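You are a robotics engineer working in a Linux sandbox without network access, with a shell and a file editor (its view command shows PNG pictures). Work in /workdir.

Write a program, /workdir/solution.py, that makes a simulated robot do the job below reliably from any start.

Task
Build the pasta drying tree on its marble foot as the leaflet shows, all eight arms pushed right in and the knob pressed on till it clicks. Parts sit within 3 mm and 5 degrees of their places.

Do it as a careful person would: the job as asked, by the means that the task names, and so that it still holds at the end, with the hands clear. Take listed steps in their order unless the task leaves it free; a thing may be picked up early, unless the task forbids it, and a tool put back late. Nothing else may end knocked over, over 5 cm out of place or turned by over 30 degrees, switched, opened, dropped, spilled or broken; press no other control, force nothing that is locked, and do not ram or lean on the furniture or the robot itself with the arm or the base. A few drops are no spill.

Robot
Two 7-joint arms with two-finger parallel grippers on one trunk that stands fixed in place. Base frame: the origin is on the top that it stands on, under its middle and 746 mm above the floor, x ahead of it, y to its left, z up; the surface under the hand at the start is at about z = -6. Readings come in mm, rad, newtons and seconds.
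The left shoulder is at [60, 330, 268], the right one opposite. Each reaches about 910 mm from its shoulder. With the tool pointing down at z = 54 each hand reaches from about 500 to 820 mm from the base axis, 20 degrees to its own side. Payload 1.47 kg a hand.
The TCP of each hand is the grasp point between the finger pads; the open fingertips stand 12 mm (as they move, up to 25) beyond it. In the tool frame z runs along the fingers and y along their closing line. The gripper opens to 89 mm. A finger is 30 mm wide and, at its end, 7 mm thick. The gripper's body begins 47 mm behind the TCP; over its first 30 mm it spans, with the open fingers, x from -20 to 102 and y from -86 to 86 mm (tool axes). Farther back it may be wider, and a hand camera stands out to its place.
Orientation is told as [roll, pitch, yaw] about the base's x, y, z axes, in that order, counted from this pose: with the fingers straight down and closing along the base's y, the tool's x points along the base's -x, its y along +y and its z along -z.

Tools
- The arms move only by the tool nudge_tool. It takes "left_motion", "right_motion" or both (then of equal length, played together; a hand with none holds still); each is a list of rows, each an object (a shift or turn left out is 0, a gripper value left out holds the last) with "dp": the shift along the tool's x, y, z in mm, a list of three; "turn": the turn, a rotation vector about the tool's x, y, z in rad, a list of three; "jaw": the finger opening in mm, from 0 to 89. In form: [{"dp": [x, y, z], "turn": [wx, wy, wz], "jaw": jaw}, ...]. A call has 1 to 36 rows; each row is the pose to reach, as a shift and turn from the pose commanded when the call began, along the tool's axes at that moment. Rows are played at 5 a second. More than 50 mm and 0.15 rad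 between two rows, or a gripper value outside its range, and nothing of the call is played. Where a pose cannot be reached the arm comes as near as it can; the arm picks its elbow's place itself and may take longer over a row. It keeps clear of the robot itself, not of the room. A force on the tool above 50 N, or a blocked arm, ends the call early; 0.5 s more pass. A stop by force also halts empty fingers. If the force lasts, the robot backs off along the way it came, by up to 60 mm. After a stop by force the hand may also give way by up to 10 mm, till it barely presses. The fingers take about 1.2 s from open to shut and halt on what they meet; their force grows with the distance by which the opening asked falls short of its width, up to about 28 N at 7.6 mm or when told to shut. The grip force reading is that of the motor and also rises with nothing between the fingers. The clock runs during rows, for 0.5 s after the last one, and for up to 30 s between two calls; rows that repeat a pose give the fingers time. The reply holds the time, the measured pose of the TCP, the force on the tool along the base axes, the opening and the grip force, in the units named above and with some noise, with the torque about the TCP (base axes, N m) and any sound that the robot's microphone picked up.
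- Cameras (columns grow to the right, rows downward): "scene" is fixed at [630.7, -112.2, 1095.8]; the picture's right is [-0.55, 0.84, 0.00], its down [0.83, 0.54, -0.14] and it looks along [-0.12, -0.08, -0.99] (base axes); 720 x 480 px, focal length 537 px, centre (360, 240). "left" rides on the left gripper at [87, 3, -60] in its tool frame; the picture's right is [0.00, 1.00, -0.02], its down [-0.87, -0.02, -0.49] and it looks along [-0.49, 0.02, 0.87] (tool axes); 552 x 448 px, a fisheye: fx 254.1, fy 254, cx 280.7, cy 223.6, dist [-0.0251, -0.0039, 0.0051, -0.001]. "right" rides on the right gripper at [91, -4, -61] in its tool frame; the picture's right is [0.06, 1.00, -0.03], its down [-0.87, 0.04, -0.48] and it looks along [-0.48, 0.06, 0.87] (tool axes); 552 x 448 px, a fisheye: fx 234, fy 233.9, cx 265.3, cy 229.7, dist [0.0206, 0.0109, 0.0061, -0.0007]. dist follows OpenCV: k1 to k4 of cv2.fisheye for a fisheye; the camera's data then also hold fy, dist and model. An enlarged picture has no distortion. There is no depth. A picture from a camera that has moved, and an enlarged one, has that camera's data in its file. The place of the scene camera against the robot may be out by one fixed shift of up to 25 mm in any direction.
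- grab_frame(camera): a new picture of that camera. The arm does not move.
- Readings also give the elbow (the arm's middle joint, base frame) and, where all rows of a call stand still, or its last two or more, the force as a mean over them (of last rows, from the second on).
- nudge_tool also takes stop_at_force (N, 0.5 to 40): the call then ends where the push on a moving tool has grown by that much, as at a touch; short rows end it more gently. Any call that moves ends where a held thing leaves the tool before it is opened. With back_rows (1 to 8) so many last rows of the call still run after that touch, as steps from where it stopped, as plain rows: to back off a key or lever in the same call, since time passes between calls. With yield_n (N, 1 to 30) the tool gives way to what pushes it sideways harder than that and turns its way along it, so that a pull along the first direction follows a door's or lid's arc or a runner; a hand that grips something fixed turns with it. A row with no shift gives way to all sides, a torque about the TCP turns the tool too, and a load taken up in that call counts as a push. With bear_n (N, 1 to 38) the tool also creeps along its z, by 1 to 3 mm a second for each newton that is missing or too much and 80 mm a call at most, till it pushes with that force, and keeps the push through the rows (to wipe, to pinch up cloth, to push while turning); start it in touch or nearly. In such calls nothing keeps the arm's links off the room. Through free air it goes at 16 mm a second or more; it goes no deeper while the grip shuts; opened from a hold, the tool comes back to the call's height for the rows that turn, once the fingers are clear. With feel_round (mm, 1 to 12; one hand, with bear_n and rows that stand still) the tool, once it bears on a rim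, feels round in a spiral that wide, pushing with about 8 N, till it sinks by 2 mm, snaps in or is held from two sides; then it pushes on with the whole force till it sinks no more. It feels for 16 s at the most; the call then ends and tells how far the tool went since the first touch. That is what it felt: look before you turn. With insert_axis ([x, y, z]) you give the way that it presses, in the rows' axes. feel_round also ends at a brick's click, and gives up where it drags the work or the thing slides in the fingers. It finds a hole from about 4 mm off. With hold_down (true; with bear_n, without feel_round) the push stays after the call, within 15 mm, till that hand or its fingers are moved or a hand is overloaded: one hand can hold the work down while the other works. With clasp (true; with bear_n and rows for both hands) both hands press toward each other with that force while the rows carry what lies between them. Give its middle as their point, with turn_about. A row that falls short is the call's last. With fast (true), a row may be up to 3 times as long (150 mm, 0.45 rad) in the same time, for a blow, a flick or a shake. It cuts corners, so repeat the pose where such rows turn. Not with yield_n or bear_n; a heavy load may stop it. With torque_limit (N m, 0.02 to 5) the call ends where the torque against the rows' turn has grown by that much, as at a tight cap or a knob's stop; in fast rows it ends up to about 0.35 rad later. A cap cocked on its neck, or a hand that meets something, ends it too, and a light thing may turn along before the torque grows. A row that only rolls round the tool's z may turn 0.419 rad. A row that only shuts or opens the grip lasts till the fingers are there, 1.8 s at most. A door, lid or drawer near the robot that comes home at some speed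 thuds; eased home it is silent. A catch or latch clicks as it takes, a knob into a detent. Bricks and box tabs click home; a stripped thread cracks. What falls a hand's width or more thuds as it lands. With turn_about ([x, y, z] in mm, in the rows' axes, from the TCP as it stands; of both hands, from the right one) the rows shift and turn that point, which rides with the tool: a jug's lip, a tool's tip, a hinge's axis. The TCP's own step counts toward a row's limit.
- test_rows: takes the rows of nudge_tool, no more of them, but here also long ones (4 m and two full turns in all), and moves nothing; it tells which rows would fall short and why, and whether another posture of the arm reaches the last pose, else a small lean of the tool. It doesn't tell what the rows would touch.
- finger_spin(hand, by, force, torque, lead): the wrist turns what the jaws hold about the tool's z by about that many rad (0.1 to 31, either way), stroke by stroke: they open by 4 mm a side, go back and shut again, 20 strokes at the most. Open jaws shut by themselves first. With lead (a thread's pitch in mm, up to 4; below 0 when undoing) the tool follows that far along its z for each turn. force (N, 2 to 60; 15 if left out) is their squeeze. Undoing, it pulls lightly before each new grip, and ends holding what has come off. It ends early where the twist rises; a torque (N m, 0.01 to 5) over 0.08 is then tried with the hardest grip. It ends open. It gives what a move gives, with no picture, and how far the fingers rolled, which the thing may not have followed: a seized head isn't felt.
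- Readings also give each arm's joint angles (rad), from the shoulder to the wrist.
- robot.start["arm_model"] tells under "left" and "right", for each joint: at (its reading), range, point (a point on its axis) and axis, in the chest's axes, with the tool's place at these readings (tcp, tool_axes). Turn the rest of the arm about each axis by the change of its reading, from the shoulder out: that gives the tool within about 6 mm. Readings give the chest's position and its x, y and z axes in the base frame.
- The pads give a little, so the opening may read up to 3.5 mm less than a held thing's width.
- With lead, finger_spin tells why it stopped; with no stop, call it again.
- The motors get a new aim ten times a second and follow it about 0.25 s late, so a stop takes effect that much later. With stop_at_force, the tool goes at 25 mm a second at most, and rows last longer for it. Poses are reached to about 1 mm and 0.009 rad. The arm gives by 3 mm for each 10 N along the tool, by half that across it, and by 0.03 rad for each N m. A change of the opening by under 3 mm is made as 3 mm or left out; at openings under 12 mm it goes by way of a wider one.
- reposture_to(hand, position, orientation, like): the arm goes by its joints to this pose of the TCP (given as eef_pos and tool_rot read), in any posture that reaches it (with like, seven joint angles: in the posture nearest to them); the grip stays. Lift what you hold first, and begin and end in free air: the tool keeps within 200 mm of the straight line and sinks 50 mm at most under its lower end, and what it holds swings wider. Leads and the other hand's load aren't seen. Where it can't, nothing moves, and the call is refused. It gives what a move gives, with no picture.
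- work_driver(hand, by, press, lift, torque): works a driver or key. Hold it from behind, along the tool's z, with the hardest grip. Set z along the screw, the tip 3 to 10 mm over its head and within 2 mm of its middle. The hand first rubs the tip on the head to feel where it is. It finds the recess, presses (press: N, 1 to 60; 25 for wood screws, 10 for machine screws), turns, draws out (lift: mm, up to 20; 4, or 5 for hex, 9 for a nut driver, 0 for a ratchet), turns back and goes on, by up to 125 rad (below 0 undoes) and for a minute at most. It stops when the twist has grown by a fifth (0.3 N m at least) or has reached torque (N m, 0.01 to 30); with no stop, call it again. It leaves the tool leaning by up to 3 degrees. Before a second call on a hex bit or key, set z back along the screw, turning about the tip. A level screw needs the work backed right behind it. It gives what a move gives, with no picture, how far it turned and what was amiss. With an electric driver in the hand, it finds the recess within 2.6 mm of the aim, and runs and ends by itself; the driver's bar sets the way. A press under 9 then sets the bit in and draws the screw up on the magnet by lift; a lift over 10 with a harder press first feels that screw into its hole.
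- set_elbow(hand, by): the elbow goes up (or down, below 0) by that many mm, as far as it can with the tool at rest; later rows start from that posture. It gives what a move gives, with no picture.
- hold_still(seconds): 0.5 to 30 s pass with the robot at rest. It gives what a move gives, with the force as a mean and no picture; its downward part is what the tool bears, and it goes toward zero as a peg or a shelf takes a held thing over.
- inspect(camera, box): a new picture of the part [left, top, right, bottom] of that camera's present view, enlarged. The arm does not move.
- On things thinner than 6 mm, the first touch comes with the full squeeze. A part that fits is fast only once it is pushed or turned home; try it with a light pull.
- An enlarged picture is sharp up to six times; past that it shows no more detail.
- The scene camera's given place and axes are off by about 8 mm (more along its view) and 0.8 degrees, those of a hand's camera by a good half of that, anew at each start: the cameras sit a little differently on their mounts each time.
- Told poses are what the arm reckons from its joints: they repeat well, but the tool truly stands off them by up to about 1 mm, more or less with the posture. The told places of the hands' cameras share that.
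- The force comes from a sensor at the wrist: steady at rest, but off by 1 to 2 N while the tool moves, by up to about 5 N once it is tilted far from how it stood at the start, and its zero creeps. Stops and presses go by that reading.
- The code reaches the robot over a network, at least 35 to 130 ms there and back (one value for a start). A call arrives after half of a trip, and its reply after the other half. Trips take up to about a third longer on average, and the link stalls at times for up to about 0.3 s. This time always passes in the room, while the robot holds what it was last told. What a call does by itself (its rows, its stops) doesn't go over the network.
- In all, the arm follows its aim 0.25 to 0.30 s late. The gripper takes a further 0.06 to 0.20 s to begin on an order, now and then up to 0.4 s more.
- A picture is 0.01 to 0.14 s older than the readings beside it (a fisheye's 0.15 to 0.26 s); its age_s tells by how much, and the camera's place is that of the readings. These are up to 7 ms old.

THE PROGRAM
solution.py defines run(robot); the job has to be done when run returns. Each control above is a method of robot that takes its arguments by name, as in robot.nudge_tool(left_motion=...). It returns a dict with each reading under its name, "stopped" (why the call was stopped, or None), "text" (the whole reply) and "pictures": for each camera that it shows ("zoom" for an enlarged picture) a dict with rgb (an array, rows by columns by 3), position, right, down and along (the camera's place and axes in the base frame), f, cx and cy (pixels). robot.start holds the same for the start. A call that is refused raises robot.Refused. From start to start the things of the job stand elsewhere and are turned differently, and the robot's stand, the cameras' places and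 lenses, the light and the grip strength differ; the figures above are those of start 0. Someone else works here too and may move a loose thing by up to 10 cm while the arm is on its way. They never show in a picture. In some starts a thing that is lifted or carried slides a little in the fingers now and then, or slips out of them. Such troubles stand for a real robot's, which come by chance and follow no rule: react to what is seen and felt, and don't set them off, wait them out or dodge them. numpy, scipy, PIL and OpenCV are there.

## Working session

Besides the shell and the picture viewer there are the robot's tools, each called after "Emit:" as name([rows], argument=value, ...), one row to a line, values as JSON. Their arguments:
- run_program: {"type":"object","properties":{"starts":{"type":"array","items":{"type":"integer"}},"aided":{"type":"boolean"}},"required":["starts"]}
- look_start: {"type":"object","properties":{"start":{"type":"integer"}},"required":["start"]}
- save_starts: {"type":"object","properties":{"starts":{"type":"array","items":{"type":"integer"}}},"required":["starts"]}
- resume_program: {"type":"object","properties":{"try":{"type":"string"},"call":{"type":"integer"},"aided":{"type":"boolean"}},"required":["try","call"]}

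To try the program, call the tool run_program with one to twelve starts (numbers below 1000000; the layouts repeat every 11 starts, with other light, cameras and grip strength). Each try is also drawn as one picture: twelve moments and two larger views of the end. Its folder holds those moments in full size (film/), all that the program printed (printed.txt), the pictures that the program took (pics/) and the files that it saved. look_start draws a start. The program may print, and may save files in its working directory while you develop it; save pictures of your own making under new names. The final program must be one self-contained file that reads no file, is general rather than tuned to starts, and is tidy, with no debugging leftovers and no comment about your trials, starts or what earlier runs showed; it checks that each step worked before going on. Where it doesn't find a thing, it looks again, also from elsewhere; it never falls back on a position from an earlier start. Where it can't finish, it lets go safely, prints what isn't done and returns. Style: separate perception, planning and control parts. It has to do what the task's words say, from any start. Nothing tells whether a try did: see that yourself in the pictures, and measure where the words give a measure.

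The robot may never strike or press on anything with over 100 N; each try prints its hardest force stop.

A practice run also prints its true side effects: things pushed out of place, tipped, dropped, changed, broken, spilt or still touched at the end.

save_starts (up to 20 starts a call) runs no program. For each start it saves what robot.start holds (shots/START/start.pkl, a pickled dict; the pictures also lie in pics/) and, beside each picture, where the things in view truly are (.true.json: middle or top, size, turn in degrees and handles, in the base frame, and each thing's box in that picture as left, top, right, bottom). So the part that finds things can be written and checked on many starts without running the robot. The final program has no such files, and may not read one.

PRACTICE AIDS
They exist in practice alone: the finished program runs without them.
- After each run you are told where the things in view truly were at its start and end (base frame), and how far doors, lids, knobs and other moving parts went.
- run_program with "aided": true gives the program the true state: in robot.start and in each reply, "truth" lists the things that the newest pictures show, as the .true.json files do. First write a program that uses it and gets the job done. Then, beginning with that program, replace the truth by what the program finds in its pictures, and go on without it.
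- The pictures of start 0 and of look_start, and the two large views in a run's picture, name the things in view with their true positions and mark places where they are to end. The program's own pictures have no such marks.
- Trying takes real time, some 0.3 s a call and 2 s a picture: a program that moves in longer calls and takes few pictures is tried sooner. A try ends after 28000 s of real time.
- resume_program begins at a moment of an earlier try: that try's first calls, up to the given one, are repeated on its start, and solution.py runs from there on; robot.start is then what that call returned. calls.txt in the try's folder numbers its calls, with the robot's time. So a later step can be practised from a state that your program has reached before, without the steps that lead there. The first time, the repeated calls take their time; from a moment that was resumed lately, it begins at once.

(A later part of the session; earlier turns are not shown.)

```bash
cd /workdir && sed -n 1,330p src/c_planning.py
```

```text
# ======================================================================================
# Planning
# ======================================================================================

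# Balls that cover the right arm as it points straight up: link, x and y from its base axis, z, radius.
# The left arm is its mirror image.
ARM_BALLS = np.array([
    (0, 0, 0, 30, 60), (0, 0, 0, 100, 52), (1, 0, 0, 160, 52), (1, 0, -14, 215, 54),
    (1, 0, -26, 268, 58), (2, 0, 70, 268, 58), (2, 0, 80, 335, 44), (2, 0, 50, 385, 46),
    (2, 0, 10, 425, 48), (2, 0, 0, 470, 48), (3, 15, 0, 515, 48), (3, 52, 0, 561, 50),
    (4, 52, -72, 561, 48), (4, 20, -68, 610, 42), (4, -10, -38, 660, 44), (4, -25, -5, 705, 44),
    (5, -25, 0, 750, 44), (5, -25, 30, 795, 42), (5, -25, 68, 845, 32), (5, -25, 58, 903, 44),
    (6, -25, 0, 903, 48), (6, -65, 0, 908, 42), (6, -101, 0, 908, 44), (6, -101, 0, 950, 42),
    (7, -101, 0, 995, 42)], float)
COLUMN_BALLS, UPPER_ARM_BALLS, WRIST_BALL = 5, 10, 19
# The robot's camera mast, as rods: one end, the other end, radius.
MAST = np.array([(-4, 0, 112, -46, 0, 256, 24), (-46, 0, 256, -89, 0, 447, 26), (-89, 0, 447, -90, 0, 700, 28),
                 (-80, 0, 740, -80, 0, 800, 70), (0, 0, 0, 0, 0, 55, 53), (-100, 12, 106, 63, 12, 106, 18),
                 (-100, -12, 106, 63, -12, 106, 18)], float)
CLUTTER = 28.0              # height of the things that lie about on the table
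HEADROOM = 290.0            # above this, things that stand beside the work are out of the way
MARGIN, AMPLE = 10.0, 40.0  # least clearance, and one beyond which more is of no use
EASY = 118.0                # a mark that is good enough where both hands work side by side
ALIKE = 0.35                # postures that differ by less need no planned way between them
SWINGS = (0.0, 0.6, -0.6, 1.2, -1.2)
# For each joint: the middle and half the width of its comfortable range, and the cost of a radian beyond.
COMFORT = np.array([(0, 0.4, 0, 0, 0, 0, 0), (1.4, 1.2, 0, 0, 0, 0, 0), (12, 15, 6, 0, 0, 0, 1)])
OTHER = {"left": "right", "right": "left"}
OPENING = {"post": 55.0, "head": 50.0, "dowel": 18.0, "knob": 50.0}     # of the jaws, to take a part
# Grips on a dowel, by whether it lies raised and whether the usual ones won't do: how far out from
# its middle, lean (below 0: the camera is on the side of its tip) and roll in degrees, cost.
DOWEL_GRIPS = {
    (True, False): [(18, 20, 0, 0), (30, 20, 0, 4), (18, 27, 0, 5), (6, 27, 0, 8)],
    (True, True): [(30, 13, 0, 8), (-6, 32, 0, 14), (18, 18, 10, 12), (18, 18, -10, 12), (66, 10, 0, 18),
                   (14, 20, 18, 20), (14, 20, -18, 20), (10, 21, 26, 28), (10, 21, -26, 28), (30, -35, 0, 20)],
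    (False, False): [(45, 6, 0, 0)],
    (False, True): [(55, 0, 0, 8), (30, 13, 0, 10), (68, -16, 0, 16)]}


class ArmModel:
    """Kinematics and shape of one arm. Postures come in rows of seven joint angles."""

    def __init__(self, start, hand, camera):
        model = start["arm_model"][hand]
        chest = np.eye(4)
        chest[:3, :3], chest[:3, 3] = np.array(start["chest axes"]).T, start["chest position"]
        self.at = np.array(model["at"], float)
        self.low, self.high = np.array(model["range"], float).T
        self.points = apply(chest, model["point"])
        self.axes = unit(np.array(model["axis"], float)) @ chest[:3, :3].T
        self.twists = np.zeros((7, 4, 4))
        for twist, point, direction in zip(self.twists, self.points, self.axes):
            twist[:3, :3] = np.cross(np.eye(3), direction)
            twist[:3, 3] = np.cross(point, direction)
        self.tool_at = chest @ pose(model["tcp"], Rotation.from_matrix(np.array(model["tool_axes"]).T).as_rotvec())
        self.base = self.points[0] * [1, 1, 0]
        self.sense = np.sign(self.axes[0, 2])
        self.camera = camera
        upright = self.links(np.zeros((1, 7)))[0]
        self.tool_upright = upright[7] @ self.tool_at
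        self.ball_links = ARM_BALLS[:, 0].astype(int)
        places = self.base + ARM_BALLS[:, 1:4] * [1, self.sense, 1]
        self.ball_places = np.array([np.r_[apply(inverse(upright[link]), place), 1]
                                     for link, place in zip(self.ball_links, places)])

    def links(self, Q):
        change = (Q - self.at)[:, :, None, None]
        steps = np.eye(4) + np.sin(change) * self.twists + (1 - np.cos(change)) * (self.twists @ self.twists)
        frames = [np.broadcast_to(np.eye(4), (len(Q), 4, 4))]
        for k in range(7):
            frames.append(frames[-1] @ steps[:, k])
        return np.stack(frames, 1)

    def tool(self, Q):
        return self.links(Q)[:, 7] @ self.tool_at

    def follow(self, goals, Q, keep_swing=False, rounds=14):
        """The postures in which the arm ends if it goes to the goals by the least joint motion,
        and whether it gets there."""
        Q = np.array(Q, float)
        for _ in range(rounds):
            links = self.links(Q)
            tool = links[:, 7] @ self.tool_at
            twist = np.cross(tool[:, :3, :3], goals[:, :3, :3], axis=1).sum(2) / 2
            error = np.hstack([(origin(goals) - origin(tool)) / 300, twist])
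            if np.abs(error).max() < 1e-4:
                break
            axes = np.einsum("nkij,kj->nki", links[:, :7, :3, :3], self.axes)
            points = np.einsum("nkij,kj->nki", links[:, :7, :3, :3], self.points) + origin(links[:, :7])
            rates = np.concatenate([np.cross(axes, origin(tool)[:, None] - points) / 300, axes], 2)
            if keep_swing:
                rates[:, 2] = 0
            gram = rates.transpose(0, 2, 1) @ rates + 1e-3 * np.eye(6)
            step = (rates @ np.linalg.solve(gram, error[..., None]))[..., 0]
            Q += step / np.maximum(1, np.abs(step).max(1, keepdims=True) / 0.4)
        facing = np.einsum("nij,nij->n", tool[:, :3, :3], goals[:, :3, :3]) > 2.9
        return Q, facing & (np.abs(error).max(1) < 2e-3)

    def solve(self, goals, swing):
        """Elbow-up postures for the goals, with the upper arm rolled by swing."""
        wrist = origin(goals) - 247 * axis(goals) - self.points[1]
        out = np.maximum(np.hypot(wrist[:, 0], wrist[:, 1]) - 76, 40)
        span = np.clip(np.hypot(out, wrist[:, 2]), 150, 635)
        upper, lower = 298.0, 351.0
        Q = np.zeros((len(goals), 7))
        Q[:, 1] = (np.arctan2(out, wrist[:, 2]) - 0.18
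                   - np.arccos((upper ** 2 + span ** 2 - lower ** 2) / (2 * upper * span)))
        Q[:, 3] = 0.40 + np.arccos((span ** 2 - upper ** 2 - lower ** 2) / (2 * upper * lower))
        Q[:, 0], Q[:, 2] = self.sense * (bearing(wrist) - 0.8 * swing), self.sense * swing
        rest = (np.linalg.inv(self.links(Q)[:, 7] @ self.tool_at @ inverse(self.tool_upright))
                @ goals @ inverse(self.tool_upright))
        Q[:, 4] = self.sense * np.arctan2(rest[:, 1, 2], rest[:, 0, 2])
        Q[:, 5] = np.arccos(np.clip(rest[:, 2, 2], -1, 1))
        Q[:, 6] = self.sense * np.arctan2(rest[:, 2, 1], -rest[:, 2, 0])
        Q, reached = self.follow(goals, Q, keep_swing=True)
        Q[:, ::2] = wrap(Q[:, ::2])
        return Q, reached

    def freedom(self, Q):
        """How far the joints are from their stops, a stretched elbow and a straight wrist."""
        stops = np.minimum(Q - self.low, self.high - Q).min(1)
        return np.minimum(stops, np.minimum(Q[:, 3] - 0.6, np.abs(Q[:, 5]) - 0.1))

    def balls(self, Q, jaw, load=(), fingers=True):
        """Centres (for each posture) and radii of balls that cover the arm, the hand and its load."""
        body = origin(self.camera) - 22 * axis(self.camera)
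        hand = [(-37, 0, -92, 20), (-37, 0, -110, 20), (*body, 26), (62, 0, -112, 22)]
        for side in (-1, 1):
            hand += [(0, 22 * side, -74, 33), (0, 17 * side, -105, 36), (0, 13 * side, -135, 38),
                     (0, side * (39 + 0.37 * jaw), -42 - 0.28 * jaw, 16), (0, side * (jaw / 2 + 6), -25, 17)]
        if fingers:
            hand += [(0, side * (jaw / 2 + 4), z, 16) for side in (-1, 1) for z in (-5, 12)]
        hand = np.array(hand + list(load), float)
        links = self.links(Q)
        on_arm = np.einsum("nkij,kj->nki", links[:, self.ball_links, :3], self.ball_places)
        tool = links[:, 7] @ self.tool_at
        on_hand = np.einsum("nij,kj->nki", tool[:, :3, :3], hand[:, :3]) + origin(tool)[:, None]
        return np.concatenate([on_arm, on_hand], 1), np.r_[ARM_BALLS[:, 4], hand[:, 3]]


def rod_gaps(centres, radii, rods):
    """For each posture, the least gap between its balls and the rods."""
    start, along = rods[:, :3], rods[:, 3:6] - rods[:, :3]
    points = centres.reshape(-1, 3)
    length = (along ** 2).sum(1) + 1e-9
    onto = points @ along.T - (start * along).sum(1)
    share = np.clip(onto / length, 0, 1)
    square = (points ** 2).sum(1)[:, None] - 2 * points @ start.T + (start ** 2).sum(1)
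    gaps = np.sqrt(np.maximum(square - share * (2 * onto - share * length), 0)) - rods[:, 6]
    return (gaps.min(1).reshape(centres.shape[:2]) - radii).min(1)


def load_balls(kind, held, scale):
    """Balls in the tool's frame that cover a part with the pose `held` in that frame."""
    shape = {"post": [(z, 20) for z in range(-75, 76, 25)], "dowel": [(z, 10) for z in range(-72, 73, 16)],
             "head": [(15, 22), (40, 42)], "knob": [(14, 19)]}[kind]
    return [(*apply(held, UP * z * scale), radius * scale) for z, radius in shape]


@dataclass
class Choice:
    """A way to do something: the hand, its tool poses in turn, the posture for each, and a mark."""
    mark: float
    hand: str = None
    poses: np.ndarray = None
    postures: np.ndarray = None
    option: object = None


def best(choices):
    return max(choices, key=lambda choice: choice.mark, default=Choice(-np.inf))


def ranked(choices):
    return sorted((choice for choice in choices if choice.mark > 0), key=lambda choice: -choice.mark)


class Planner:
    """Chooses postures and paths that keep clear of the robot, the tree and the room."""

    def __init__(self, world, arms):
        self.world, self.arms = world, arms
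        self.random = np.random.default_rng(0)
        self.rest = {}
        for hand, arm in arms.items():
            self.rest[hand] = arm.solve(tool_pose(arm.base + [370, 0.08 * arm.base[1], 370], 0)[None], 0.0)[0][0]

    def obstacles(self, without=None):
        world, s = self.world, self.world.scale
        rods = list(MAST)
        if without != "head":
            rods += [(*world.on_axis(head, 30), *world.on_axis(head, 42), 42 * s) for head in world.loose["head"]]
        if world.post_stands and without != "tree":
            rods.append((*origin(world.foot), *world.on_axis(world.foot, 150), 19 * s))
        if world.head is not None and without != "tree":
            rods.append((*world.on_axis(world.head, 36), *world.on_axis(world.head, 42), 42 * s))
            for hole in world.filled:
                dowel = world.seat(hole)
                rods.append((*world.on_axis(dowel, -60), *world.on_axis(dowel, 78), 8 * s))
        return np.array(rods)

    def arm_rods(self, hand, posture, jaw=40.0, load=()):
        centres, radii = self.arms[hand].balls(posture[None], jaw, load)
        return np.column_stack([centres[0], centres[0], radii])

    def room_gaps(self, centres, radii):
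        """Only the space over and just around the parts counts as free. It widens with height."""
        bases = [(x, 0.92 * arm.base[1]) for arm in self.arms.values() for x in (0, 110)]
        parked = [(x, 0.92 * arm.base[1]) for arm in self.arms.values() for x in (-80, 430)]
        height = centres[..., 2] - self.world.table

        def beyond(points):
            faces = ConvexHull(points).equations
            return (centres[..., :2] @ faces[:, :2].T + faces[:, 2]).max(-1) + radii

        low = np.minimum(80 + 0.45 * height, 185) - beyond(bases + self.world.outline)
        high = np.minimum(185 - beyond(bases + parked + self.world.outline), height - radii - HEADROOM + MARGIN)
        return np.maximum(low, high).min(1)

    def clearance(self, hand, Q, rods, jaw, load=(), fingers=True):
        centres, radii = self.arms[hand].balls(Q, jaw, load, fingers)
        own = np.linalg.norm(centres[:, WRIST_BALL:, None] - centres[:, None, :UPPER_ARM_BALLS], axis=-1)
        own = (own - radii[WRIST_BALL:, None] - radii[:UPPER_ARM_BALLS]).min((1, 2))
        centres, radii = centres[:, COLUMN_BALLS:], radii[COLUMN_BALLS:]
        table = (centres[..., 2] - radii).min(1) - self.world.table - CLUTTER
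        return np.min([own, rod_gaps(centres, radii, rods), MARGIN + 15 * table,
                       MARGIN + 2 * (self.room_gaps(centres, radii) - MARGIN)], 0)

    def rate(self, hand, options, jaw, rods=None, without=None, swings=SWINGS, fingers=False):
        """Marks for options, each (tool poses in turn, cost, tag). A mark below 0 rules one out."""
        arm = self.arms[hand]
        if rods is None:
            rods = self.arm_rods(OTHER[hand], self.rest[OTHER[hand]])
        rods = np.vstack([self.obstacles(without), rods])
        poses = np.repeat(np.array([option[0] for option in options]), len(swings), 0)
        swing = np.tile(swings, len(options))
        postures = np.zeros(poses.shape[:2] + (7,))
        room = np.full(len(poses), AMPLE)
        alive = np.arange(len(poses))
        for k in range(poses.shape[1]):
            Q, reached = (arm.follow(poses[alive, k], postures[alive, k - 1]) if k
                          else arm.solve(poses[:, 0], swing))
            postures[alive, k] = Q
            gap = np.minimum(self.clearance(hand, Q, rods, jaw, fingers=fingers), 130 * arm.freedom(Q))
            room[alive] = np.where(reached, np.minimum(room[alive], gap), -np.inf)
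            alive = alive[room[alive] >= MARGIN]
            if not len(alive):
                break
        cost = np.repeat([option[1] for option in options], len(swings))
        cost = cost + np.maximum(0, np.abs(postures[:, 0] - COMFORT[0]) - COMFORT[1]) @ COMFORT[2]
        marks = np.where(room >= MARGIN, 100 + room - cost, -np.inf)
        picks = marks.reshape(len(options), -1).argmax(1) + len(swings) * np.arange(len(options))
        return [Choice(marks[n], hand, poses[n], postures[n], option[2]) for n, option in zip(picks, options)]

    def path(self, hand, start, goal, rods, jaw, load=()):
        """Postures that lead from start to goal, along straight lines in joint space."""
        arm = self.arms[hand]
        rods = np.vstack([self.obstacles(), rods])
        nodes = np.array([start, goal])
        gaps = self.clearance(hand, nodes, rods, jaw, load)
        weights = np.array([1, 1, 0.8, 0.8, 0.5, 0.5, 0.2])

        def passable(a, b, margin):
            count = int(np.abs((nodes[a] - nodes[b]) * weights).sum() / 0.035) + 3
            least = min(margin, gaps[a] - 3, gaps[b] - 3)
            return self.clearance(hand, np.linspace(nodes[a], nodes[b], count), rods, jaw, load).min() >= least

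        if passable(0, 1, 2 * MARGIN):
            return [goal]
        for margin, spread in ((2 * MARGIN, 60), (MARGIN, 100), (MARGIN, 160)):
            between = np.clip(self.random.uniform(-0.4, 1.4, (160, 1)), 0, 1)
            seeds = start + between * (goal - start)
            seeds[::3, 6] = self.random.uniform(*sorted([start[6], goal[6]]), len(seeds[::3]))
            tools = arm.tool(seeds)
            tools[:, :2, 3] += self.random.normal(0, spread, (160, 2)) * self.random.uniform(0, 1, (160, 1))
            tools[:, 2, 3] += (400 - tools[:, 2, 3]) * self.random.uniform(0, 1, 160)
            raised = seeds[:100] + self.random.normal(0, spread / 500, (100, 7))
            raised[:, 1:6] += (self.rest[hand] - seeds[:100])[:, 1:6] * self.random.uniform(0.2, 1.1, (100, 1))
            vias = np.vstack([arm.follow(tools, seeds, rounds=5)[0], raised, self.rest[hand]])
            via_gaps = self.clearance(hand, vias, rods, jaw, load)
            good = (via_gaps > margin + 3) & (arm.freedom(vias) > 0.05)
            nodes, gaps = np.vstack([nodes[:2], vias[good]]), np.r_[gaps[:2], via_gaps[good]]
            lengths = np.linalg.norm((nodes[:, None] - nodes) * weights, axis=-1) + 0.15
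            checked = set()
            for _ in range(500):
                before = dijkstra(lengths, indices=0, return_predecessors=True)[1]
                if before[1] < 0:
                    break
                route = [1]
                while route[0]:
                    route.insert(0, before[route[0]])
                for a, b in zip(route, route[1:]):
                    if (a, b) not in checked and not passable(a, b, margin):
                        lengths[a, b] = lengths[b, a] = np.inf
                        break
                    checked.add((a, b))
                else:
                    return list(nodes[route[1:]])
        raise Setback(f"the {hand} arm has no free way")


class Tactics:
    """The ways to do each step of the job, and the best of them."""

    def __init__(self, world, planner):
        self.world, self.planner = world, planner

    def vantages(self, hand, target, distance, leans=(-30,), rolls=(0,)):
        """Ways to aim a hand's camera at a point, the best first."""
        camera = self.planner.arms[hand].camera
        options = []
        for azimuth, lean, roll in itertools.product(range(0, 360, 30), leans, rolls):
            tool = tool_pose(target, azimuth * DEG, lean * DEG, roll * DEG)
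            options.append(([tool @ pose(-apply(camera, UP * distance))], 0, None))
        return ranked(self.planner.rate(hand, options, 70, swings=SWINGS[:3], fingers=True))

    def calibration_tour(self, hand):
        """Looks at the foot from near and far, with the hand turned in as different ways as the arm easily allows."""
        def vantages(distances):
            for distance in distances:
                choices = self.vantages(hand, origin(self.world.foot), distance, (-45, -25, 5), (-22, 0, 22))
                if len(choices) >= 12:
                    break
            return [choice for choice in choices if choice.mark > choices[0].mark - 18]

        def novelty(choice):
            handy = np.abs(choice.postures[0] - tour[0].postures[0]).max() < 1.7
            turns = [turn_of(inverse(choice.poses[0]) @ other.poses[0]) for other in tour]
            return handy * np.linalg.norm(np.multiply(turns, [1, 1, 0.6]), axis=1).min()
```

```bash
cd /workdir && sed -n 331,620p src/c_planning.py; cat src/d_control.py
```

```text
        near, far = vantages((180, 215, 250)), vantages((360, 320))
        tour = near[:1]
        for choices in (near, near, far, far) if near and far else ():
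            tour.append(max(choices, key=novelty))
        return sorted(tour, key=lambda choice: choice.postures[0, 6])

    def step_aside(self, hand, posture, jaw):
        """A free step across a hand's view, in the tool's frame, for a second look; None if there is none."""
        planner, arm = self.planner, self.planner.arms[hand]
        steps = np.array([pose([0, side, -back]) for side in (55, -55, 35, -35) for back in (0, 25)])
        Q, reached = arm.follow(arm.tool(posture[None]) @ steps, np.tile(posture, (len(steps), 1)))
        rods = np.vstack([planner.obstacles(), planner.arm_rods(OTHER[hand], planner.rest[OTHER[hand]])])
        room = np.minimum(planner.clearance(hand, Q, rods, jaw), 130 * arm.freedom(Q))
        room = np.where(reached, np.minimum(room, 2 * MARGIN), 0)
        return steps[room.argmax()] if room.max() > MARGIN else None

    def site(self):
        """The place nearest to the foot at which the tree's arms clear the robot all round."""
        world, s = self.world, self.world.scale
        here = origin(world.foot)
        shifts = np.array([r * heading(a) for r in range(0, 200, 6) for a in np.arange(36) * 10 * DEG])
        places = (here + shifts)[:, :2]
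        crown = (DISC_RADIUS + DOWEL_LENGTH - HOLE_DEPTH) * s
        lack = np.maximum(0, crown + 55 - np.linalg.norm(places - MAST[0, 3:5] * 0.75, axis=1))
        for arm in self.planner.arms.values():
            reach = np.linalg.norm(places - arm.base[:2], axis=1)
            lack += np.maximum(0, crown + 130 - reach) + np.maximum(0, reach - 640)
        things = [(world.on_axis(part, z)[:2], radius) for kind, radius, heights in
                  (("head", 45, [0]), ("knob", 20, [0]), ("dowel", 35, [-65, 0, 65]))
                  for part in world.loose[kind] for z in heights]
        for place, radius in things:
            least = min(FOOT_RADIUS * s + radius + 8, np.linalg.norm(here[:2] - place))
            for share in (0.5, 1.0):
                lack += 5 * np.maximum(0, least - np.linalg.norm((here + share * shifts)[:, :2] - place, axis=1))
        return shifted(world.foot, shifts[np.argmin(3 * lack + np.linalg.norm(shifts, axis=1))])

    def stand(self):
        """The foot's pose at the site, turned so that the first dowel has a hole within easy reach."""
        world, site = self.world, self.site()
        grasp, _, taken = self.grasps("dowel", pose_along(UP * (world.table + REST_HEIGHT), X))[0]
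        with world.supposing(head=site @ pose(UP * (POST_LENGTH - 2 * TENON_LENGTH) * world.scale)):
            marks = np.array([[self.fitting(hand, hole, inverse(grasp) @ taken)[0].mark
                               for hole in (np.arange(24) + 0.5) / 3] for hand in OTHER])
        marks = np.clip(np.minimum(marks, np.roll(marks, 1, 1)).max(0), 0, EASY).reshape(4, 6).max(0)
        steps = max(range(-3, 3), key=lambda k: marks[k] - 2 * abs(k))
        return site @ pose(turn=UP * steps * 15 * DEG)

    def grasps(self, kind, part, unusual=False):
        """Tool poses that hold a loose part, each with a cost and the part's pose as it is taken."""
        world = self.world

        def at(point, azimuth, lean, lowest, roll=0.0):
            tool = tool_pose(point, azimuth, lean, roll)
            below = FINGERTIP * abs(tool[2, 2]) + 15 * abs(tool[2, 0]) + (OPENING[kind] / 2 + 7) * abs(tool[2, 1])
            return backed(tool, (lowest + below - point[2]) / abs(tool[2, 2]))

        if kind == "head":
            lowest = world.on_axis(part, DISC_TOP)[2] + 1.5
            return [(at(world.on_axis(part, 60), azimuth * DEG, lean * DEG, lowest), 2 * abs(lean), part)
                    for azimuth in range(0, 360, 30) for lean in ((10, -10, 18, -18) if unusual else (0,))]
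        if kind == "knob":
            return [(at(world.on_axis(part, 12), azimuth * DEG, lean * DEG, part[2, 3] + 4), 0.4 * abs(lean), part)
                    for azimuth in range(0, 360, 30) for lean in ((20, -20, 35, -35, -50) if unusual else (0,))]
        found = []
        for end in (1, -1):
            taken = pose_along(origin(part), end * axis(part))
            azimuth = bearing(axis(taken))
            if kind == "post":
                found += [(at(world.on_axis(taken, 12), azimuth + np.pi, -lean * DEG, origin(part)[2] - 10),
                           abs(lean - 45), taken) for lean in ((55, 35) if unusual else (45,))]
                continue
            raised = origin(part)[2] - world.table > 9
            for along, lean, roll, cost in DOWEL_GRIPS[raised, unusual]:
                point = world.on_axis(taken, along)
                wanted = point[2] - 9.5 - 0.25 * abs(roll)
                lowest = max(wanted, world.table + 1)
                flip = -1 if lean < 0 else 1
                grasp = at(point, bearing(flip * axis(taken)), lean * DEG - flip * np.arcsin(axis(taken)[2]),
                           lowest, roll * DEG)
                cost += 2 * (lowest - wanted) * raised + 7 * self.crowding(grasp, part)
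                found.append((grasp, cost, taken @ pose(turn=UP * flip * roll * DEG)))
        return found

    def crowding(self, grasp, dowel):
        """How deep the backs of the open fingers would cut into the other dowels."""
        world = self.world
        points = [world.on_axis(other, z) for other in world.loose["dowel"] if not same_place(other, dowel)
                  for z in range(-78, 79, 4)]
        points = apply(inverse(grasp), np.reshape(points, (-1, 3)))
        points[:, :2] = np.abs(points[:, :2])
        corners = np.array([(15, 7, FINGERTIP), (15, 14, 15)]) + Y * OPENING["dowel"] / 2
        gaps = np.linalg.norm(np.maximum(points[:, None] - corners, 0), axis=-1)
        return (DOWEL_RADIUS * world.scale + 0.5 - gaps).max(initial=0)

    def futility(self, tool):
        changes = [inverse(tool) @ other for other in self.world.futile]
        return 30 * sum(np.linalg.norm(origin(change)) + 50 * np.linalg.norm(turn_of(change)) < 9 for change in changes)

    @staticmethod
    def approach(kind, grasp):
        """Tool poses to look at a part, to stand over it and to grip it."""
        over = shifted(grasp, UP * 24) if kind == "dowel" else backed(shifted(grasp, UP * 10), 28)
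        return [backed(over, 60), over, grasp]

    def takings(self, kind, part, hands):
        """Ways to take a part, the best first. The option of each is the part's pose in the hand."""
        choices = []
        for unusual in (False, True):
            options = [(self.approach(kind, grasp), cost + self.futility(grasp), inverse(grasp) @ taken)
                       for grasp, cost, taken in self.grasps(kind, part, unusual)]
            choices += [choice for hand in hands
                        for choice in self.planner.rate(hand, options, OPENING[kind], without=kind)]
            if best(choices).mark > 122:
                break
        return ranked(choices)

    def mounting(self, hand, kind, held):
        """The way to bring the post, head or knob down onto its place: over it, home, and what may follow."""
        world, s = self.world, self.world.scale
        grip = inverse(held)
        options = []
        if kind == "post":
            for k in range(4):
                home = world.foot @ pose(UP * (POST_LENGTH / 2 - TENON_LENGTH) * s, UP * k * np.pi / 2) @ grip
                moved = world.stand @ inverse(world.foot) @ home
                options.append(([shifted(home, UP * 60), home, moved, backed(moved, 70)], 0, None))
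        elif kind == "head":
            top = world.foot @ pose(UP * (POST_LENGTH - 2 * TENON_LENGTH) * s)
            for k, other in itertools.product(range(8), (np.pi / 4, -np.pi / 4)):
                home = top @ pose(turn=UP * k * np.pi / 4) @ grip
                options.append(([shifted(home, UP * 60), home, turned(home, origin(top), other)], 0, other))
        else:
            for k in range(12):
                home = pose(world.on_axis(world.head, NECK_TOP), UP * k * np.pi / 6) @ grip
                options.append(([shifted(home, UP * 50), home], 0, None))
        return best(self.planner.rate(hand, options, OPENING[kind], without="tree"))

    def taking(self, kind, part, hands=tuple(OTHER), like=None):
        """The best way to take a part from which it can also be put in its place. One that is like an
        earlier choice has the edge."""
        def mark(choice):
            alike = like and like.hand == choice.hand and np.abs(like.postures[0] - choice.postures[0]).max() < ALIKE
            return choice.mark + 12 * bool(alike)

        choices = sorted(self.takings(kind, part, hands), key=mark, reverse=True)[:12]
        for least in (112, 0):
            for choice in choices:
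                if self.is_wedged(part) and self.pinning(choice, part).mark < 0:
                    continue
                if kind == "dowel":
                    sequel = best(self.fitting(choice.hand, hole, choice.option)[0] for hole in self.open_holes())
                else:
                    sequel = self.mounting(choice.hand, kind, choice.option)
                if sequel.mark > least:
                    return choice
        return Choice(-np.inf)

    def is_wedged(self, part):
        return any(same_place(part, other) for other in self.world.wedged)

    def pinning(self, taking, dowel):
        """The way for the other hand to hold down a dowel's rest: by another dowel on it, or by a rail."""
        world, options = self.world, []
        for other in world.seen_dowels:
            aside = apply(inverse(dowel), origin(other))[1]
            if not 30 < abs(aside) < 135 or np.linalg.norm(origin(other) - origin(dowel)) > 140:
                continue
            there = [loose for loose in world.loose["dowel"] if same_place(loose, other)]
            points = ([world.on_axis(there[0], z) + UP * DOWEL_RADIUS for z in (-25, 0, 25)] if there else
                      [world.on_axis(other, z) for z in (-RAIL_SPAN / 2, RAIL_SPAN / 2)])
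            for point, half, roll in itertools.product(points, (0, np.pi), np.array([-38, -25, 0, 25, 38]) * DEG):
                tool = backed(tool_pose(point + UP * abs(7 * np.sin(roll)), bearing(axis(other)) + half, 0, roll), FINGERTIP)
                cost = abs(aside) / 4 + np.linalg.norm(point - origin(other)) / 5 + self.futility(tool)
                options.append(([shifted(tool, UP * 50), tool], cost, None))
        rods = np.vstack([self.planner.arm_rods(taking.hand, posture, 18) for posture in taking.postures[1:]])
        return best(self.planner.rate(OTHER[taking.hand], options, 0, rods) if options else [])

    def knob_is_handy(self, knob):
        """Whether the knob is still well within reach with arms all round the tree."""
        now = self.taking("knob", knob).mark
        with self.world.supposing(filled=np.arange(0, 8, 0.25)):
            return self.taking("knob", knob).mark >= min(now - 8, 115)

    def putting(self, hand, kind, held):
        """The way to lay a part on a free spot among the others. The option is its pose there."""
        world, s = self.world, self.world.scale
        outline = np.array(world.outline)
        faces = ConvexHull(outline).equations
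        spots = np.array(list(itertools.product(*map(np.arange, outline.min(0), outline.max(0), (25, 25)))))
        size = {"post": 95, "head": 45, "dowel": 85, "knob": 20}[kind]
        room = -(spots @ faces[:, :2].T + faces[:, 2]).max(1) + 25
        rods = [(*origin(world.foot), *origin(world.foot), FOOT_RADIUS * s + 10), (0, 0, 0, 0, 0, 0, 110)]
        rods += [(*arm.base, *arm.base, 130) for arm in self.planner.arms.values()]
        rods += [(*world.on_axis(part, -80), *world.on_axis(part, 80), 45) for part in world.seen_dowels]
        rods += [(*origin(part), *origin(part), 60) for other in ("head", "knob") for part in world.loose[other]]
        points = np.column_stack([spots, np.full(len(spots), world.table)])
        room = np.minimum(room, rod_gaps(points[:, None], np.zeros(1), np.array(rods))) - size
        away = np.linalg.norm(spots - origin(world.foot)[:2], axis=1)
        carry = np.linalg.norm(spots - self.planner.arms[hand].base[:2], axis=1)
        costs = -np.minimum(room, 15) - np.minimum(away, 290) / 4 + np.abs(carry - 420) / 30 + 90
        options = []
        for n in np.argsort(costs)[:12]:
            for azimuth in np.arange(8) * np.pi / 4:
                part = (pose(points[n], UP * azimuth) if kind in ("head", "knob") else
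                        pose_along(points[n] + UP * s * (DOWEL_RADIUS if kind == "dowel" else POST_WIDTH / 2),
                                   heading(azimuth)))
                grip = part @ inverse(held)
                options.append(([backed(shifted(grip, UP * 25), 45), grip], min(costs[n], 90), part))
        with world.supposing(filled=np.arange(0, 8, 0.25) if kind == "knob" else world.filled):
            return best(self.planner.rate(hand, options, OPENING[kind]))

    def neck_grip(self, azimuth):
        return tool_pose(self.world.on_axis(self.world.head, DISC_TOP) + UP * (FINGERTIP + 2), azimuth)

    def push_pose(self, dowel):
        """The tool pose in which the side of the shut fingers touches this dowel's outer end."""
        end = self.world.on_axis(dowel, DOWEL_LENGTH / 2)
        return backed(tool_pose(end + 15 * axis(dowel), bearing(axis(dowel)), -np.arcsin(axis(dowel)[2])), 3)

    def fitting(self, hand, hole, held=None):
        """Ways for one hand to fit the dowel that it holds, or else only to push the one in the hole, and
        for the other hand to hold the head by its neck."""
        seat = self.world.seat(hole)
        pushing = [self.push_pose(seat @ pose(UP * out)) for out in (22, 0)]
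        carried = ([shifted(pushing[0], UP * 50)] if held is None else
                   [seat @ pose(UP * out) @ inverse(held) for out in (70, 10)])
        grips = [self.neck_grip(bearing(axis(seat)) + side * 85 * DEG) for side in (1, -1)]
        holds = [([shifted(grip, UP * 55), grip], 0, None) for grip in grips]
        pairs = []
        for swing in SWINGS[:3]:
            fit = self.planner.rate(hand, [(carried + pushing, 0, hole)], 21, without="tree", swings=[swing])[0]
            if fit.mark > max([0] + [pair[0].mark for pair in pairs]):
                rods = np.vstack([self.planner.arm_rods(hand, posture, 12) for posture in fit.postures[[0, 1, -1]]])
                hold = best(self.planner.rate(OTHER[hand], holds, 36, rods, without="tree"))
                fit.mark = min(fit.mark, hold.mark)
                pairs.append((fit, hold))
        return max(pairs, key=lambda pair: pair[0].mark, default=(Choice(-np.inf), None))

    def turning(self, angle):
        """The way to turn the whole tree on the table by one of its arms, held at the root."""
        world = self.world
        options = []
        for hole, side in itertools.product(world.filled, (1, -1)):
            dowel = world.seat(hole)
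            grip = backed(tool_pose(world.on_axis(dowel, -22), bearing(side * axis(dowel))), 8)
            path = [turned(grip, origin(world.head), share * angle) for share in np.linspace(0, 1, 5)]
            options.append(([shifted(grip, UP * 50), *path, shifted(path[-1], UP * 50)], 0, hole))
        return best([choice for hand in OTHER if options
                     for choice in self.planner.rate(hand, options, 36, without="tree")])

    def open_holes(self):
        """The holes whose turn it is: first those along the post's faces, then those between."""
        empty = [hole for hole in range(8) if hole not in self.world.filled]
        return [hole for hole in empty if hole % 2 == 0] or empty

    def next_arm(self):
        """How far to turn the tree first, and which dowel to take then with which hand."""
        world, head = self.world, self.world.head
        dowels = sorted(world.loose["dowel"], key=lambda dowel: np.linalg.norm((origin(dowel) - origin(head))[:2]))
        top, plan, fits = 0, None, {}
        for steps in sorted(range(-12, 13), key=abs):
            angle = steps * 15 * DEG
            ceiling = EASY + 100 + AMPLE - (12 + abs(steps) if steps else 0)
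            if ceiling < top + 3 or (steps and self.turning(angle).mark < 0):
                continue
            with world.supposing(head=turned(head, origin(head), angle)):
                for rank, dowel in enumerate(dowels):
                    takings = self.takings("dowel", dowel, OTHER)[:8] if ceiling - 4 * rank > top + 3 else []
                    for taking, hole in itertools.product(takings, self.open_holes()):
                        hand = taking.hand
                        mark = ceiling - 4 * rank + taking.mark - 100 - AMPLE
                        key = (hand, (3 * hole + steps) % 24, *np.round(turn_of(taking.option), 1))
                        if mark > top and key not in fits:
                            fits[key] = min(0, self.fitting(hand, hole, taking.option)[0].mark - EASY)
                        if mark > top and mark + fits[key] > top:
                            top, plan = mark + fits[key], (angle, hand, dowel)
        if plan is None:
            raise Setback("no dowel can be brought to a hole")
        return plan

# ======================================================================================
# Control
# ======================================================================================

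FINGERS_DOWN = np.diag([-1.0, 1.0, -1.0])
HOP = np.array([0.8, 0.8, 0.8, 0.8, 1.2, 1.2, 2.2])     # most that each joint moves in one call


class Rig:
    """The robot's controls. Keeps the last readings and the pose that each hand was last told."""

    def __init__(self, robot):
        self.robot, self.reading = robot, robot.start
        self.offset = {hand: np.zeros(3) for hand in OTHER}     # from where a hand reads to where it is
        self.aim = {hand: self.pose(hand) for hand in OTHER}

    def call(self, control, **arguments):
        try:
            reply = getattr(self.robot, control)(**arguments)
        except self.robot.Refused as refusal:
            raise Setback(f"{control} was refused: {refusal}") from refusal
        if "left_eef_pos" in reply:
            self.reading = reply
        return reply

    def pose(self, hand):
        out = pose(self.reading[f"{hand}_eef_pos"] + self.offset[hand])
        out[:3, :3] = Rotation.from_euler("xyz", self.reading[f"{hand}_tool_rot"]).as_matrix() @ FINGERS_DOWN
        return out

    def posture(self, hand):
        return np.array(self.reading[f"{hand}_joint angles"], float)

    def opening(self, hand):
        return self.reading[f"{hand}_opening"]

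    def force(self, hand):
        return np.array(self.reading.get(f"{hand}_mean force", self.reading[f"{hand}_wrist_force"]), float)

    def moment(self, hand):
        return np.array(self.reading[f"{hand}_moment"], float)

    def heard(self, *sounds):
        return any(sound in self.reading["text"].partition("heard")[2] for sound in sounds)

    def row(self, hand, goal):
        change = inverse(self.aim[hand]) @ goal
        return {"dp": origin(change).tolist(), "turn": turn_of(change).tolist()}

    def move(self, hand, *goals, step=25.0, jaw=None, guard=None, free=True):
        """Takes a hand through the goals in straight lines, by step mm a row, and lets it settle.
        With guard it stops at that force. Tells whether it got there."""
        rows, last = [], self.aim[hand]
        for goal in goals:
            change = inverse(last) @ goal
            shift, turn = origin(change), turn_of(change)
            count = int(max(np.linalg.norm(shift) / step, np.linalg.norm(turn) / min(0.13, step / 60))) + 1
            count = min(count, 34 // len(goals))
            rows += [self.row(hand, last @ pose(shift * k / count, turn * k / count)) for k in range(1, count + 1)]
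            last = goal
        rows += [rows[-1]] * 2
        if jaw is not None:
            rows = [dict(row, jaw=float(jaw)) for row in rows]
        guarded = {"stop_at_force": guard} if guard else {}
        stopped = self.call("nudge_tool", **{f"{hand}_motion": rows}, **guarded)["stopped"]
        self.aim[hand] = last
        short = np.linalg.norm(origin(self.pose(hand)) - origin(last))
        if stopped or (free and short > 1.2):
            self.aim[hand] = self.pose(hand)
        return not stopped and not (free and short > 4)

    def reach(self, hand, *goals, **manner):
        """A move that has to get there."""
        if not self.move(hand, *goals, **manner):
            raise Setback(f"the {hand} hand was held up ({self.reading['stopped']})")

    def move_both(self, shifts, count=3):
        rows = {f"{hand}_motion": [self.row(hand, shifted(self.aim[hand], shift * min(1, k / count)))
                                   for k in range(1, count + 3)] for hand, shift in shifts.items()}
        stopped = self.call("nudge_tool", **rows)["stopped"]
        for hand, shift in shifts.items():
            self.aim[hand] = self.pose(hand) if stopped else shifted(self.aim[hand], shift)
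        return not stopped

    def twist(self, hand, angle, torque):
        """Turns a hand slowly round its fingers' axis till it meets this torque."""
        rows = [{"turn": [0, 0, angle * k / 30]} for k in range(1, 31)]
        self.call("nudge_tool", **{f"{hand}_motion": rows}, torque_limit=torque)
        self.aim[hand] = self.pose(hand)

    def grip(self, hand, jaw):
        self.call("nudge_tool", **{f"{hand}_motion": [{"jaw": float(jaw)}] * 3})
        return self.opening(hand)

    def travel(self, hand, arm, postures, share=1.0):
        """Takes an arm through the postures along straight lines in joint space. Where the robot won't
        go by its joints, the hops get shorter and are at last made by the tool."""
        for goal in postures:
            start = self.posture(hand)
            hops = int(np.abs((goal - start) / (share * HOP)).max()) + 1
            for posture in np.linspace(start, goal, hops + 1)[1:]:
                tool = arm.tool(posture[None])[0]
                angles = Rotation.from_matrix(tool[:3, :3] @ FINGERS_DOWN).as_euler("xyz")
                try:
                    stopped = self.call("reposture_to", hand=hand, position=origin(tool).tolist(),
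                                        orientation=angles.tolist(), like=posture.tolist())["stopped"]
                except Setback:
                    if share == 1:
                        self.travel(hand, arm, [posture], 0.25)
                    else:
                        self.reach(hand, shifted(tool, self.offset[hand]))
                    continue
                self.aim[hand] = self.pose(hand) if stopped else shifted(tool, self.offset[hand])
                if stopped:
                    raise Setback(f"the {hand} arm was stopped ({stopped})")

    def picture(self, hand, box=None):
        if box is None:
            return self.call("grab_frame", camera=hand)["pictures"][hand]
        return self.call("inspect", camera=hand, box=box)["pictures"]["zoom"]
```

```bash
cd /workdir && sed -n 1,330p src/e_job.py
```

```text
# ======================================================================================
# The job
# ======================================================================================

WIDTH = {"post": POST_WIDTH, "head": 2 * NECK_RADIUS, "dowel": 2 * DOWEL_RADIUS, "knob": 2 * KNOB_RADIUS}
SURVEY_SPOTS = [(260, 170), (400, -190), (180, -60), (570, -200), (90, 130), (270, 330), (420, 20), (260, -260)]
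PECKS = [np.zeros(3)] + [r * heading(a * np.pi / 2) for r in (2.0, 3.8) for a in (0, 2, 1, 3)]  # tries round a hole
SEATING_FORCE = 40.0        # more than a dowel's press fit takes


@dataclass
class Load:
    hand: str
    kind: str
    held: np.ndarray        # the part's pose in the tool's frame


class Job:
    def __init__(self, robot):
        self.rig, self.world = Rig(robot), World()
        self.sight = Sight(self.world, robot.start["pictures"], self.rig.aim)
        self.arms = {hand: ArmModel(robot.start, hand, self.sight.mounts[hand]) for hand in OTHER}
        self.planner = Planner(self.world, self.arms)
        self.tactics = Tactics(self.world, self.planner)
        self.load = None
        self.proud = None           # the hole whose dowel is started but not yet home
        self.tree_missed = False

    # ---- getting about

    def carried(self, hand):
        load = self.load
        return load_balls(load.kind, load.held, self.world.scale) if load and load.hand == hand else ()

    def go(self, hand, posture):
        rig, other = self.rig, OTHER[hand]
        if np.abs(rig.posture(hand) - posture).max() > 0.02:
            rods = self.planner.arm_rods(other, rig.posture(other), rig.opening(other), self.carried(other))
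            route = self.planner.path(hand, rig.posture(hand), posture, rods, rig.opening(hand), self.carried(hand))
            rig.travel(hand, self.arms[hand], route)

    def park(self, hand):
        self.go(hand, self.planner.rest[hand])

    def begin(self, choice, what, jaw=None, alone=True):
        """Brings a hand to the first pose of a choice, with the other hand out of the way."""
        if choice.mark < 0:
            raise Setback(f"no hand can {what}")
        if alone:
            self.park(OTHER[choice.hand])
        self.go(choice.hand, choice.postures[0])
        self.rig.reach(choice.hand, choice.poses[0], jaw=jaw)
        return choice.hand

    def get_ready(self):
        rig = self.rig
        for hand in OTHER:
            rise = max(0, HEADROOM + 50 - rig.pose(hand)[2, 3])
            rig.move(hand, shifted(rig.aim[hand], UP * rise))
        near = {hand: np.linalg.norm(origin(rig.pose(hand)) - self.arms[OTHER[hand]].base) for hand in OTHER}
        for hand in sorted(OTHER, key=near.get):
            self.park(hand)

    # ---- looking

    def look(self, hand, points=None):
        """A picture from a hand's camera, enlarged so as to just show the points."""
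        rig = self.rig
        box = None if points is None else self.sight.box(hand, rig.pose(hand), points)
        picture = rig.picture(hand, box)
        return self.sight.view(hand, {side: (rig.pose(side), rig.opening(side)) for side in OTHER}, picture)

    def survey(self, wanted):
        """Looks over the table from one place after another till it has seen so many of each kind."""
        world, sight = self.world, self.sight
        hands = [hand for hand in OTHER if not self.carried(hand)]
        found = {kind: [] for kind in wanted}
        for spot in world.missed + SURVEY_SPOTS:
            choice = best(choice for hand in hands
                          for choice in self.tactics.vantages(hand, np.r_[spot, world.table], 440, (-30, -15)))
            lacking = [kind for kind in wanted if len(found[kind]) < wanted[kind]]
            if not lacking:
                break
            if choice.mark > 0:
                view = self.look(self.begin(choice, "look", jaw=89))
                for kind in lacking:
                    self.collect(choice.hand, kind, sight.spot(kind, view, wanted[kind] + 2), found[kind], wanted[kind])
        world.missed = []
        for kind, parts in found.items():
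            if not parts:
                raise Setback(f"no {kind} is to be seen")
            world.loose[kind] = parts
            world.seen_dowels += [part.copy() for part in parts if kind == "dowel"]
            world.outline += [corner[:2] for part in parts for corner in sight.bounds(kind, part, -5)]

    def collect(self, hand, kind, guesses, found, count):
        """Adds to those found the guesses that an enlarged picture bears out."""
        for guess in guesses:
            if len(found) < count and not any(same_place(guess, other) for other in found):
                part = self.sight.fit_loose(kind, guess, [self.look(hand, self.sight.bounds(kind, guess, 28))])
                if part is not None and not any(same_place(part, other) for other in found):
                    found.append(part)

    def measure_foot(self):
        """Finds the foot, the table's height, the kit's size and how the cameras sit on the hands."""
        rig, world = self.rig, self.world
        self.survey({"foot": 1})
        world.foot = world.loose.pop("foot")[0]
        world.foot[2, 3] = world.table + FOOT_HEIGHT
        looks = []
        for hand in OTHER:
            for choice in self.tactics.calibration_tour(hand):
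                self.begin(choice, "look at the foot")
                looks.append((hand, self.look(hand, self.sight.bounds("foot", world.foot, 22))))
        offsets = self.sight.calibrate(looks)
        if offsets is None:
            raise Setback("the looks at the foot don't agree")
        for hand, offset in offsets.items():
            rig.offset[hand] = rig.offset[hand] + offset
            rig.aim[hand] = shifted(rig.aim[hand], offset)

    def find_parts(self):
        self.survey({"post": 1, "head": 1, "knob": 1, "dowel": 8})

    def find_tree(self):
        """Finds the foot again, and with it all that it carries."""
        world = self.world
        choice = best(choice for hand in OTHER if not self.carried(hand)
                      for choice in self.tactics.vantages(hand, origin(world.foot), 480, (-45, -30, -15)))
        hand = self.begin(choice, "look for the foot", jaw=89)
        foot = self.sight.hunt_foot(self.look(hand, self.sight.bounds("foot", world.foot, 100)))
        if foot is None:
            raise Setback("the foot is not to be seen")
        shift = (origin(foot) - origin(world.foot)) * [1, 1, 0]
        world.foot = shifted(world.foot, shift)
        world.head = None if world.head is None else shifted(world.head, shift)

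    def see(self, hand, kind, guess, margin, window=None):
        """The pose of the foot or of a part that stands on it."""
        view = self.look(hand, self.sight.bounds(window or kind, guess, margin))
        found = self.sight.fit(kind, guess, [view], LYING if kind == "foot" else STANDING)
        if found is None:
            self.tree_missed = True
            raise Setback(f"the {kind} is not where it was")
        return found

    def see_head(self, hand):
        self.world.head = self.see(hand, "head", self.world.head, 22)

    def locate(self, hand, kind, part):
        """Puts right the pose of a loose part and of those beside it, from where the hand is and from a step aside."""
        rig, world = self.rig, self.world
        here, bounds = rig.aim[hand], self.sight.bounds(kind, part, 18)
        views = []
        aside = self.tactics.step_aside(hand, rig.posture(hand), rig.opening(hand))
        if aside is not None:
            rig.reach(hand, here @ aside)
            views.append(self.look(hand, bounds))
            rig.reach(hand, here)
        views.append(self.look(hand, bounds))
        for other in world.loose[kind]:
            if np.linalg.norm(origin(other) - origin(part)) < 42:
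                found = self.sight.fit_loose(kind, other, views)
                if found is not None:
                    other[:] = found
                elif other is part:
                    self.lose(kind, origin(part))
                    raise Setback(f"the {kind} is not where it was")

    # ---- taking and putting

    def take(self, kind, part, hands=tuple(OTHER)):
        """Looks at a loose part from close by, grips it and lifts it."""
        rig, world = self.rig, self.world
        choice = self.close_in(kind, part, hands)
        hand, (clear, over, grasp) = choice.hand, choice.poses
        rig.reach(hand, over, jaw=OPENING[kind])
        helper = self.pin_rest(choice, part) if self.tactics.is_wedged(part) else None
        window = self.sight.bounds(kind, part, 25)
        before = self.look(hand, window) if kind == "dowel" else None
        self.grasp(hand, kind, grasp)
        held = inverse(rig.pose(hand)) @ grasp @ choice.option
        held = pose(origin(held) * [1, 0, 1], np.cross(axis(held), axis(held) * [1, 0, 1])) @ pose(turn=turn_of(held))
        self.load, lain = Load(hand, kind, held), rig.aim[hand]
        rig.move(hand, shifted(lain, UP * 12), over, step=6)
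        self.check_load()
        if before and not self.sight.rest_stayed(part, before, self.look(hand, window)):
            world.wedged.append(part.copy())
            rig.move(hand, lain, step=3, guard=6, free=False)
            self.let_go(hand, OPENING[kind], over)
            raise Setback("the rest came up with the dowel")
        world.loose[kind] = [other for other in world.loose[kind] if other is not part]
        if helper:
            rig.reach(helper, backed(shifted(rig.aim[helper], UP * 50), 40))
        rig.reach(hand, clear, step=15)

    def close_in(self, kind, part, hands):
        """Brings a hand over a loose part; gives the way to take it as it is seen from there."""
        choice = self.tactics.taking(kind, part, hands)
        for _ in range(3):
            hand = self.begin(choice, f"take the {kind}", jaw=56)
            self.locate(hand, kind, part)
            choice = self.tactics.taking(kind, part, hands, like=choice)
            if choice.hand == hand and np.abs(choice.postures[0] - self.rig.posture(hand)).max() < ALIKE + 0.1:
                return choice
        raise Setback(f"no grip on the {kind} holds up to a close look")

    def grasp(self, hand, kind, tool):
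        """Lowers the open fingers round a part and shuts them on it."""
        rig = self.rig
        idle = rig.force(hand)
        rig.move(hand, tool, step=3, guard=5, free=False)
        self.ease(hand, idle)
        if rig.pose(hand)[2, 3] - tool[2, 3] > (3.2 if kind == "dowel" else 4.5):
            self.world.futile.append(tool)
            raise Setback(f"the fingers met something above the {kind}")
        width = rig.grip(hand, 0)
        if not -4 < width - WIDTH[kind] * self.world.scale < 2.5:
            self.world.futile.append(tool)
            raise Setback(f"the fingers shut to {width} mm, which is not the {kind}")

    def pin_rest(self, taking, dowel):
        """Holds a dowel's rest down with the other hand's fingertips."""
        rig = self.rig
        choice = self.tactics.pinning(taking, dowel)
        helper = self.begin(choice, "hold the rest down", jaw=0, alone=False)
        self.world.futile.append(choice.poses[1])
        rig.move(helper, shifted(choice.poses[1], -UP * 14), step=3, guard=10, free=False)
        return helper

    def ease(self, hand, idle):
        """Lifts a hand that bears on something till it just doesn't."""
        for _ in range(3):
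            push = (self.rig.force(hand) - idle)[2]
            if push < 1.2:
                return
            self.rig.move(hand, shifted(self.rig.aim[hand], UP * (0.7 + push / 3)), free=False)

    def lose(self, kind, near):
        self.world.loose[kind] = []
        self.world.missed.append(near[:2])

    def need(self, kind, count=1):
        if not self.world.loose[kind]:
            self.survey({kind: count})

    def check_load(self):
        load = self.load
        if self.rig.opening(load.hand) < WIDTH[load.kind] * self.world.scale - 5:
            self.load = None
            self.lose(load.kind, origin(self.rig.pose(load.hand)))
            raise Setback(f"the {load.kind} slipped out of the fingers")

    def check_hold(self):
        """Sees with the carrying hand's camera how its load lies in the fingers."""
        self.check_load()
        load, tool = self.load, self.rig.pose(self.load.hand)
        view = self.look(load.hand, self.sight.bounds(load.kind, tool @ load.held, 10, held=load.kind != "dowel"))
        self.fit_load([view.within(tool)])

    def fit_load(self, views):
        for spread in (HELD, SLID):
            held = self.sight.fit(self.load.kind, self.load.held, views, spread)
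            if held is not None:
                self.load.held = held
                return True
        return False

    def aim_load(self, goal, at, step=15):
        """Brings the load to a pose, truest at this height on its axis."""
        rig, load = self.rig, self.load
        rig.reach(load.hand, goal @ inverse(load.held), step=step)
        error = self.world.on_axis(goal, at) - self.world.on_axis(rig.pose(load.hand) @ load.held, at)
        if np.linalg.norm(error) > 0.45:
            rig.reach(load.hand, shifted(rig.aim[load.hand], error))

    def lower(self, home, at, depth, force):
        """Lowers the load into or onto its place till it bears; tells how far short of home it is."""
        rig, load = self.rig, self.load
        self.aim_load(shifted(home, UP * (depth + 5)), at)
        rig.move(load.hand, shifted(rig.aim[load.hand], -UP * (depth + 5 + force / 3)), step=2, guard=force, free=False)
        self.check_load()
        return self.world.on_axis(rig.pose(load.hand) @ load.held, at)[2] - self.world.on_axis(home, at)[2]

    def let_go(self, hand, jaw, *retreat):
        self.rig.grip(hand, jaw)
        if self.carried(hand):
            self.load = None
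        self.rig.reach(hand, *retreat)

    def bring(self, kind):
        """Takes the post, head or knob, unless it is in hand, and carries it over its place."""
        if not self.load:
            self.need(kind)
            self.take(kind, self.world.loose[kind][0])
        choice = self.tactics.mounting(self.load.hand, kind, self.load.held)
        self.begin(choice, f"mount the {kind}")
        self.check_load()
        return choice, choice.poses[1] @ self.load.held

    def put_down(self):
        """Puts the load on a free spot of the table from which it is easily taken."""
        rig, load = self.rig, self.load
        choice = self.tactics.putting(load.hand, load.kind, load.held)
        hand = self.begin(choice, f"put the {load.kind} down")
        self.check_hold()
        self.aim_load(shifted(choice.option, UP * 10), 0)
        idle = rig.force(hand)
        rig.move(hand, shifted(rig.aim[hand], -UP * 13), step=2, guard=3, free=False)
        self.ease(hand, idle)
        self.world.loose[load.kind].append(choice.option)
        self.let_go(hand, OPENING[load.kind], shifted(rig.aim[hand], UP * 15), choice.poses[0])

    # ---- the steps

    def set_post(self):
        rig, world = self.rig, self.world
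        if world.post_stands:
            return
        world.stand = self.tactics.stand()
        choice, home = self.bring("post")
        hand = choice.hand
        foot = self.see(hand, "foot", world.foot, 14, "socket")
        foot = pose(origin(foot), UP * bearing(axis(foot, 0)))
        home, world.foot = foot @ inverse(world.foot) @ home, foot
        for offset in PECKS:
            self.check_hold()
            if self.lower(shifted(home, offset), -POST_LENGTH / 2, TENON_LENGTH * world.scale, 14) < 4:
                break
```

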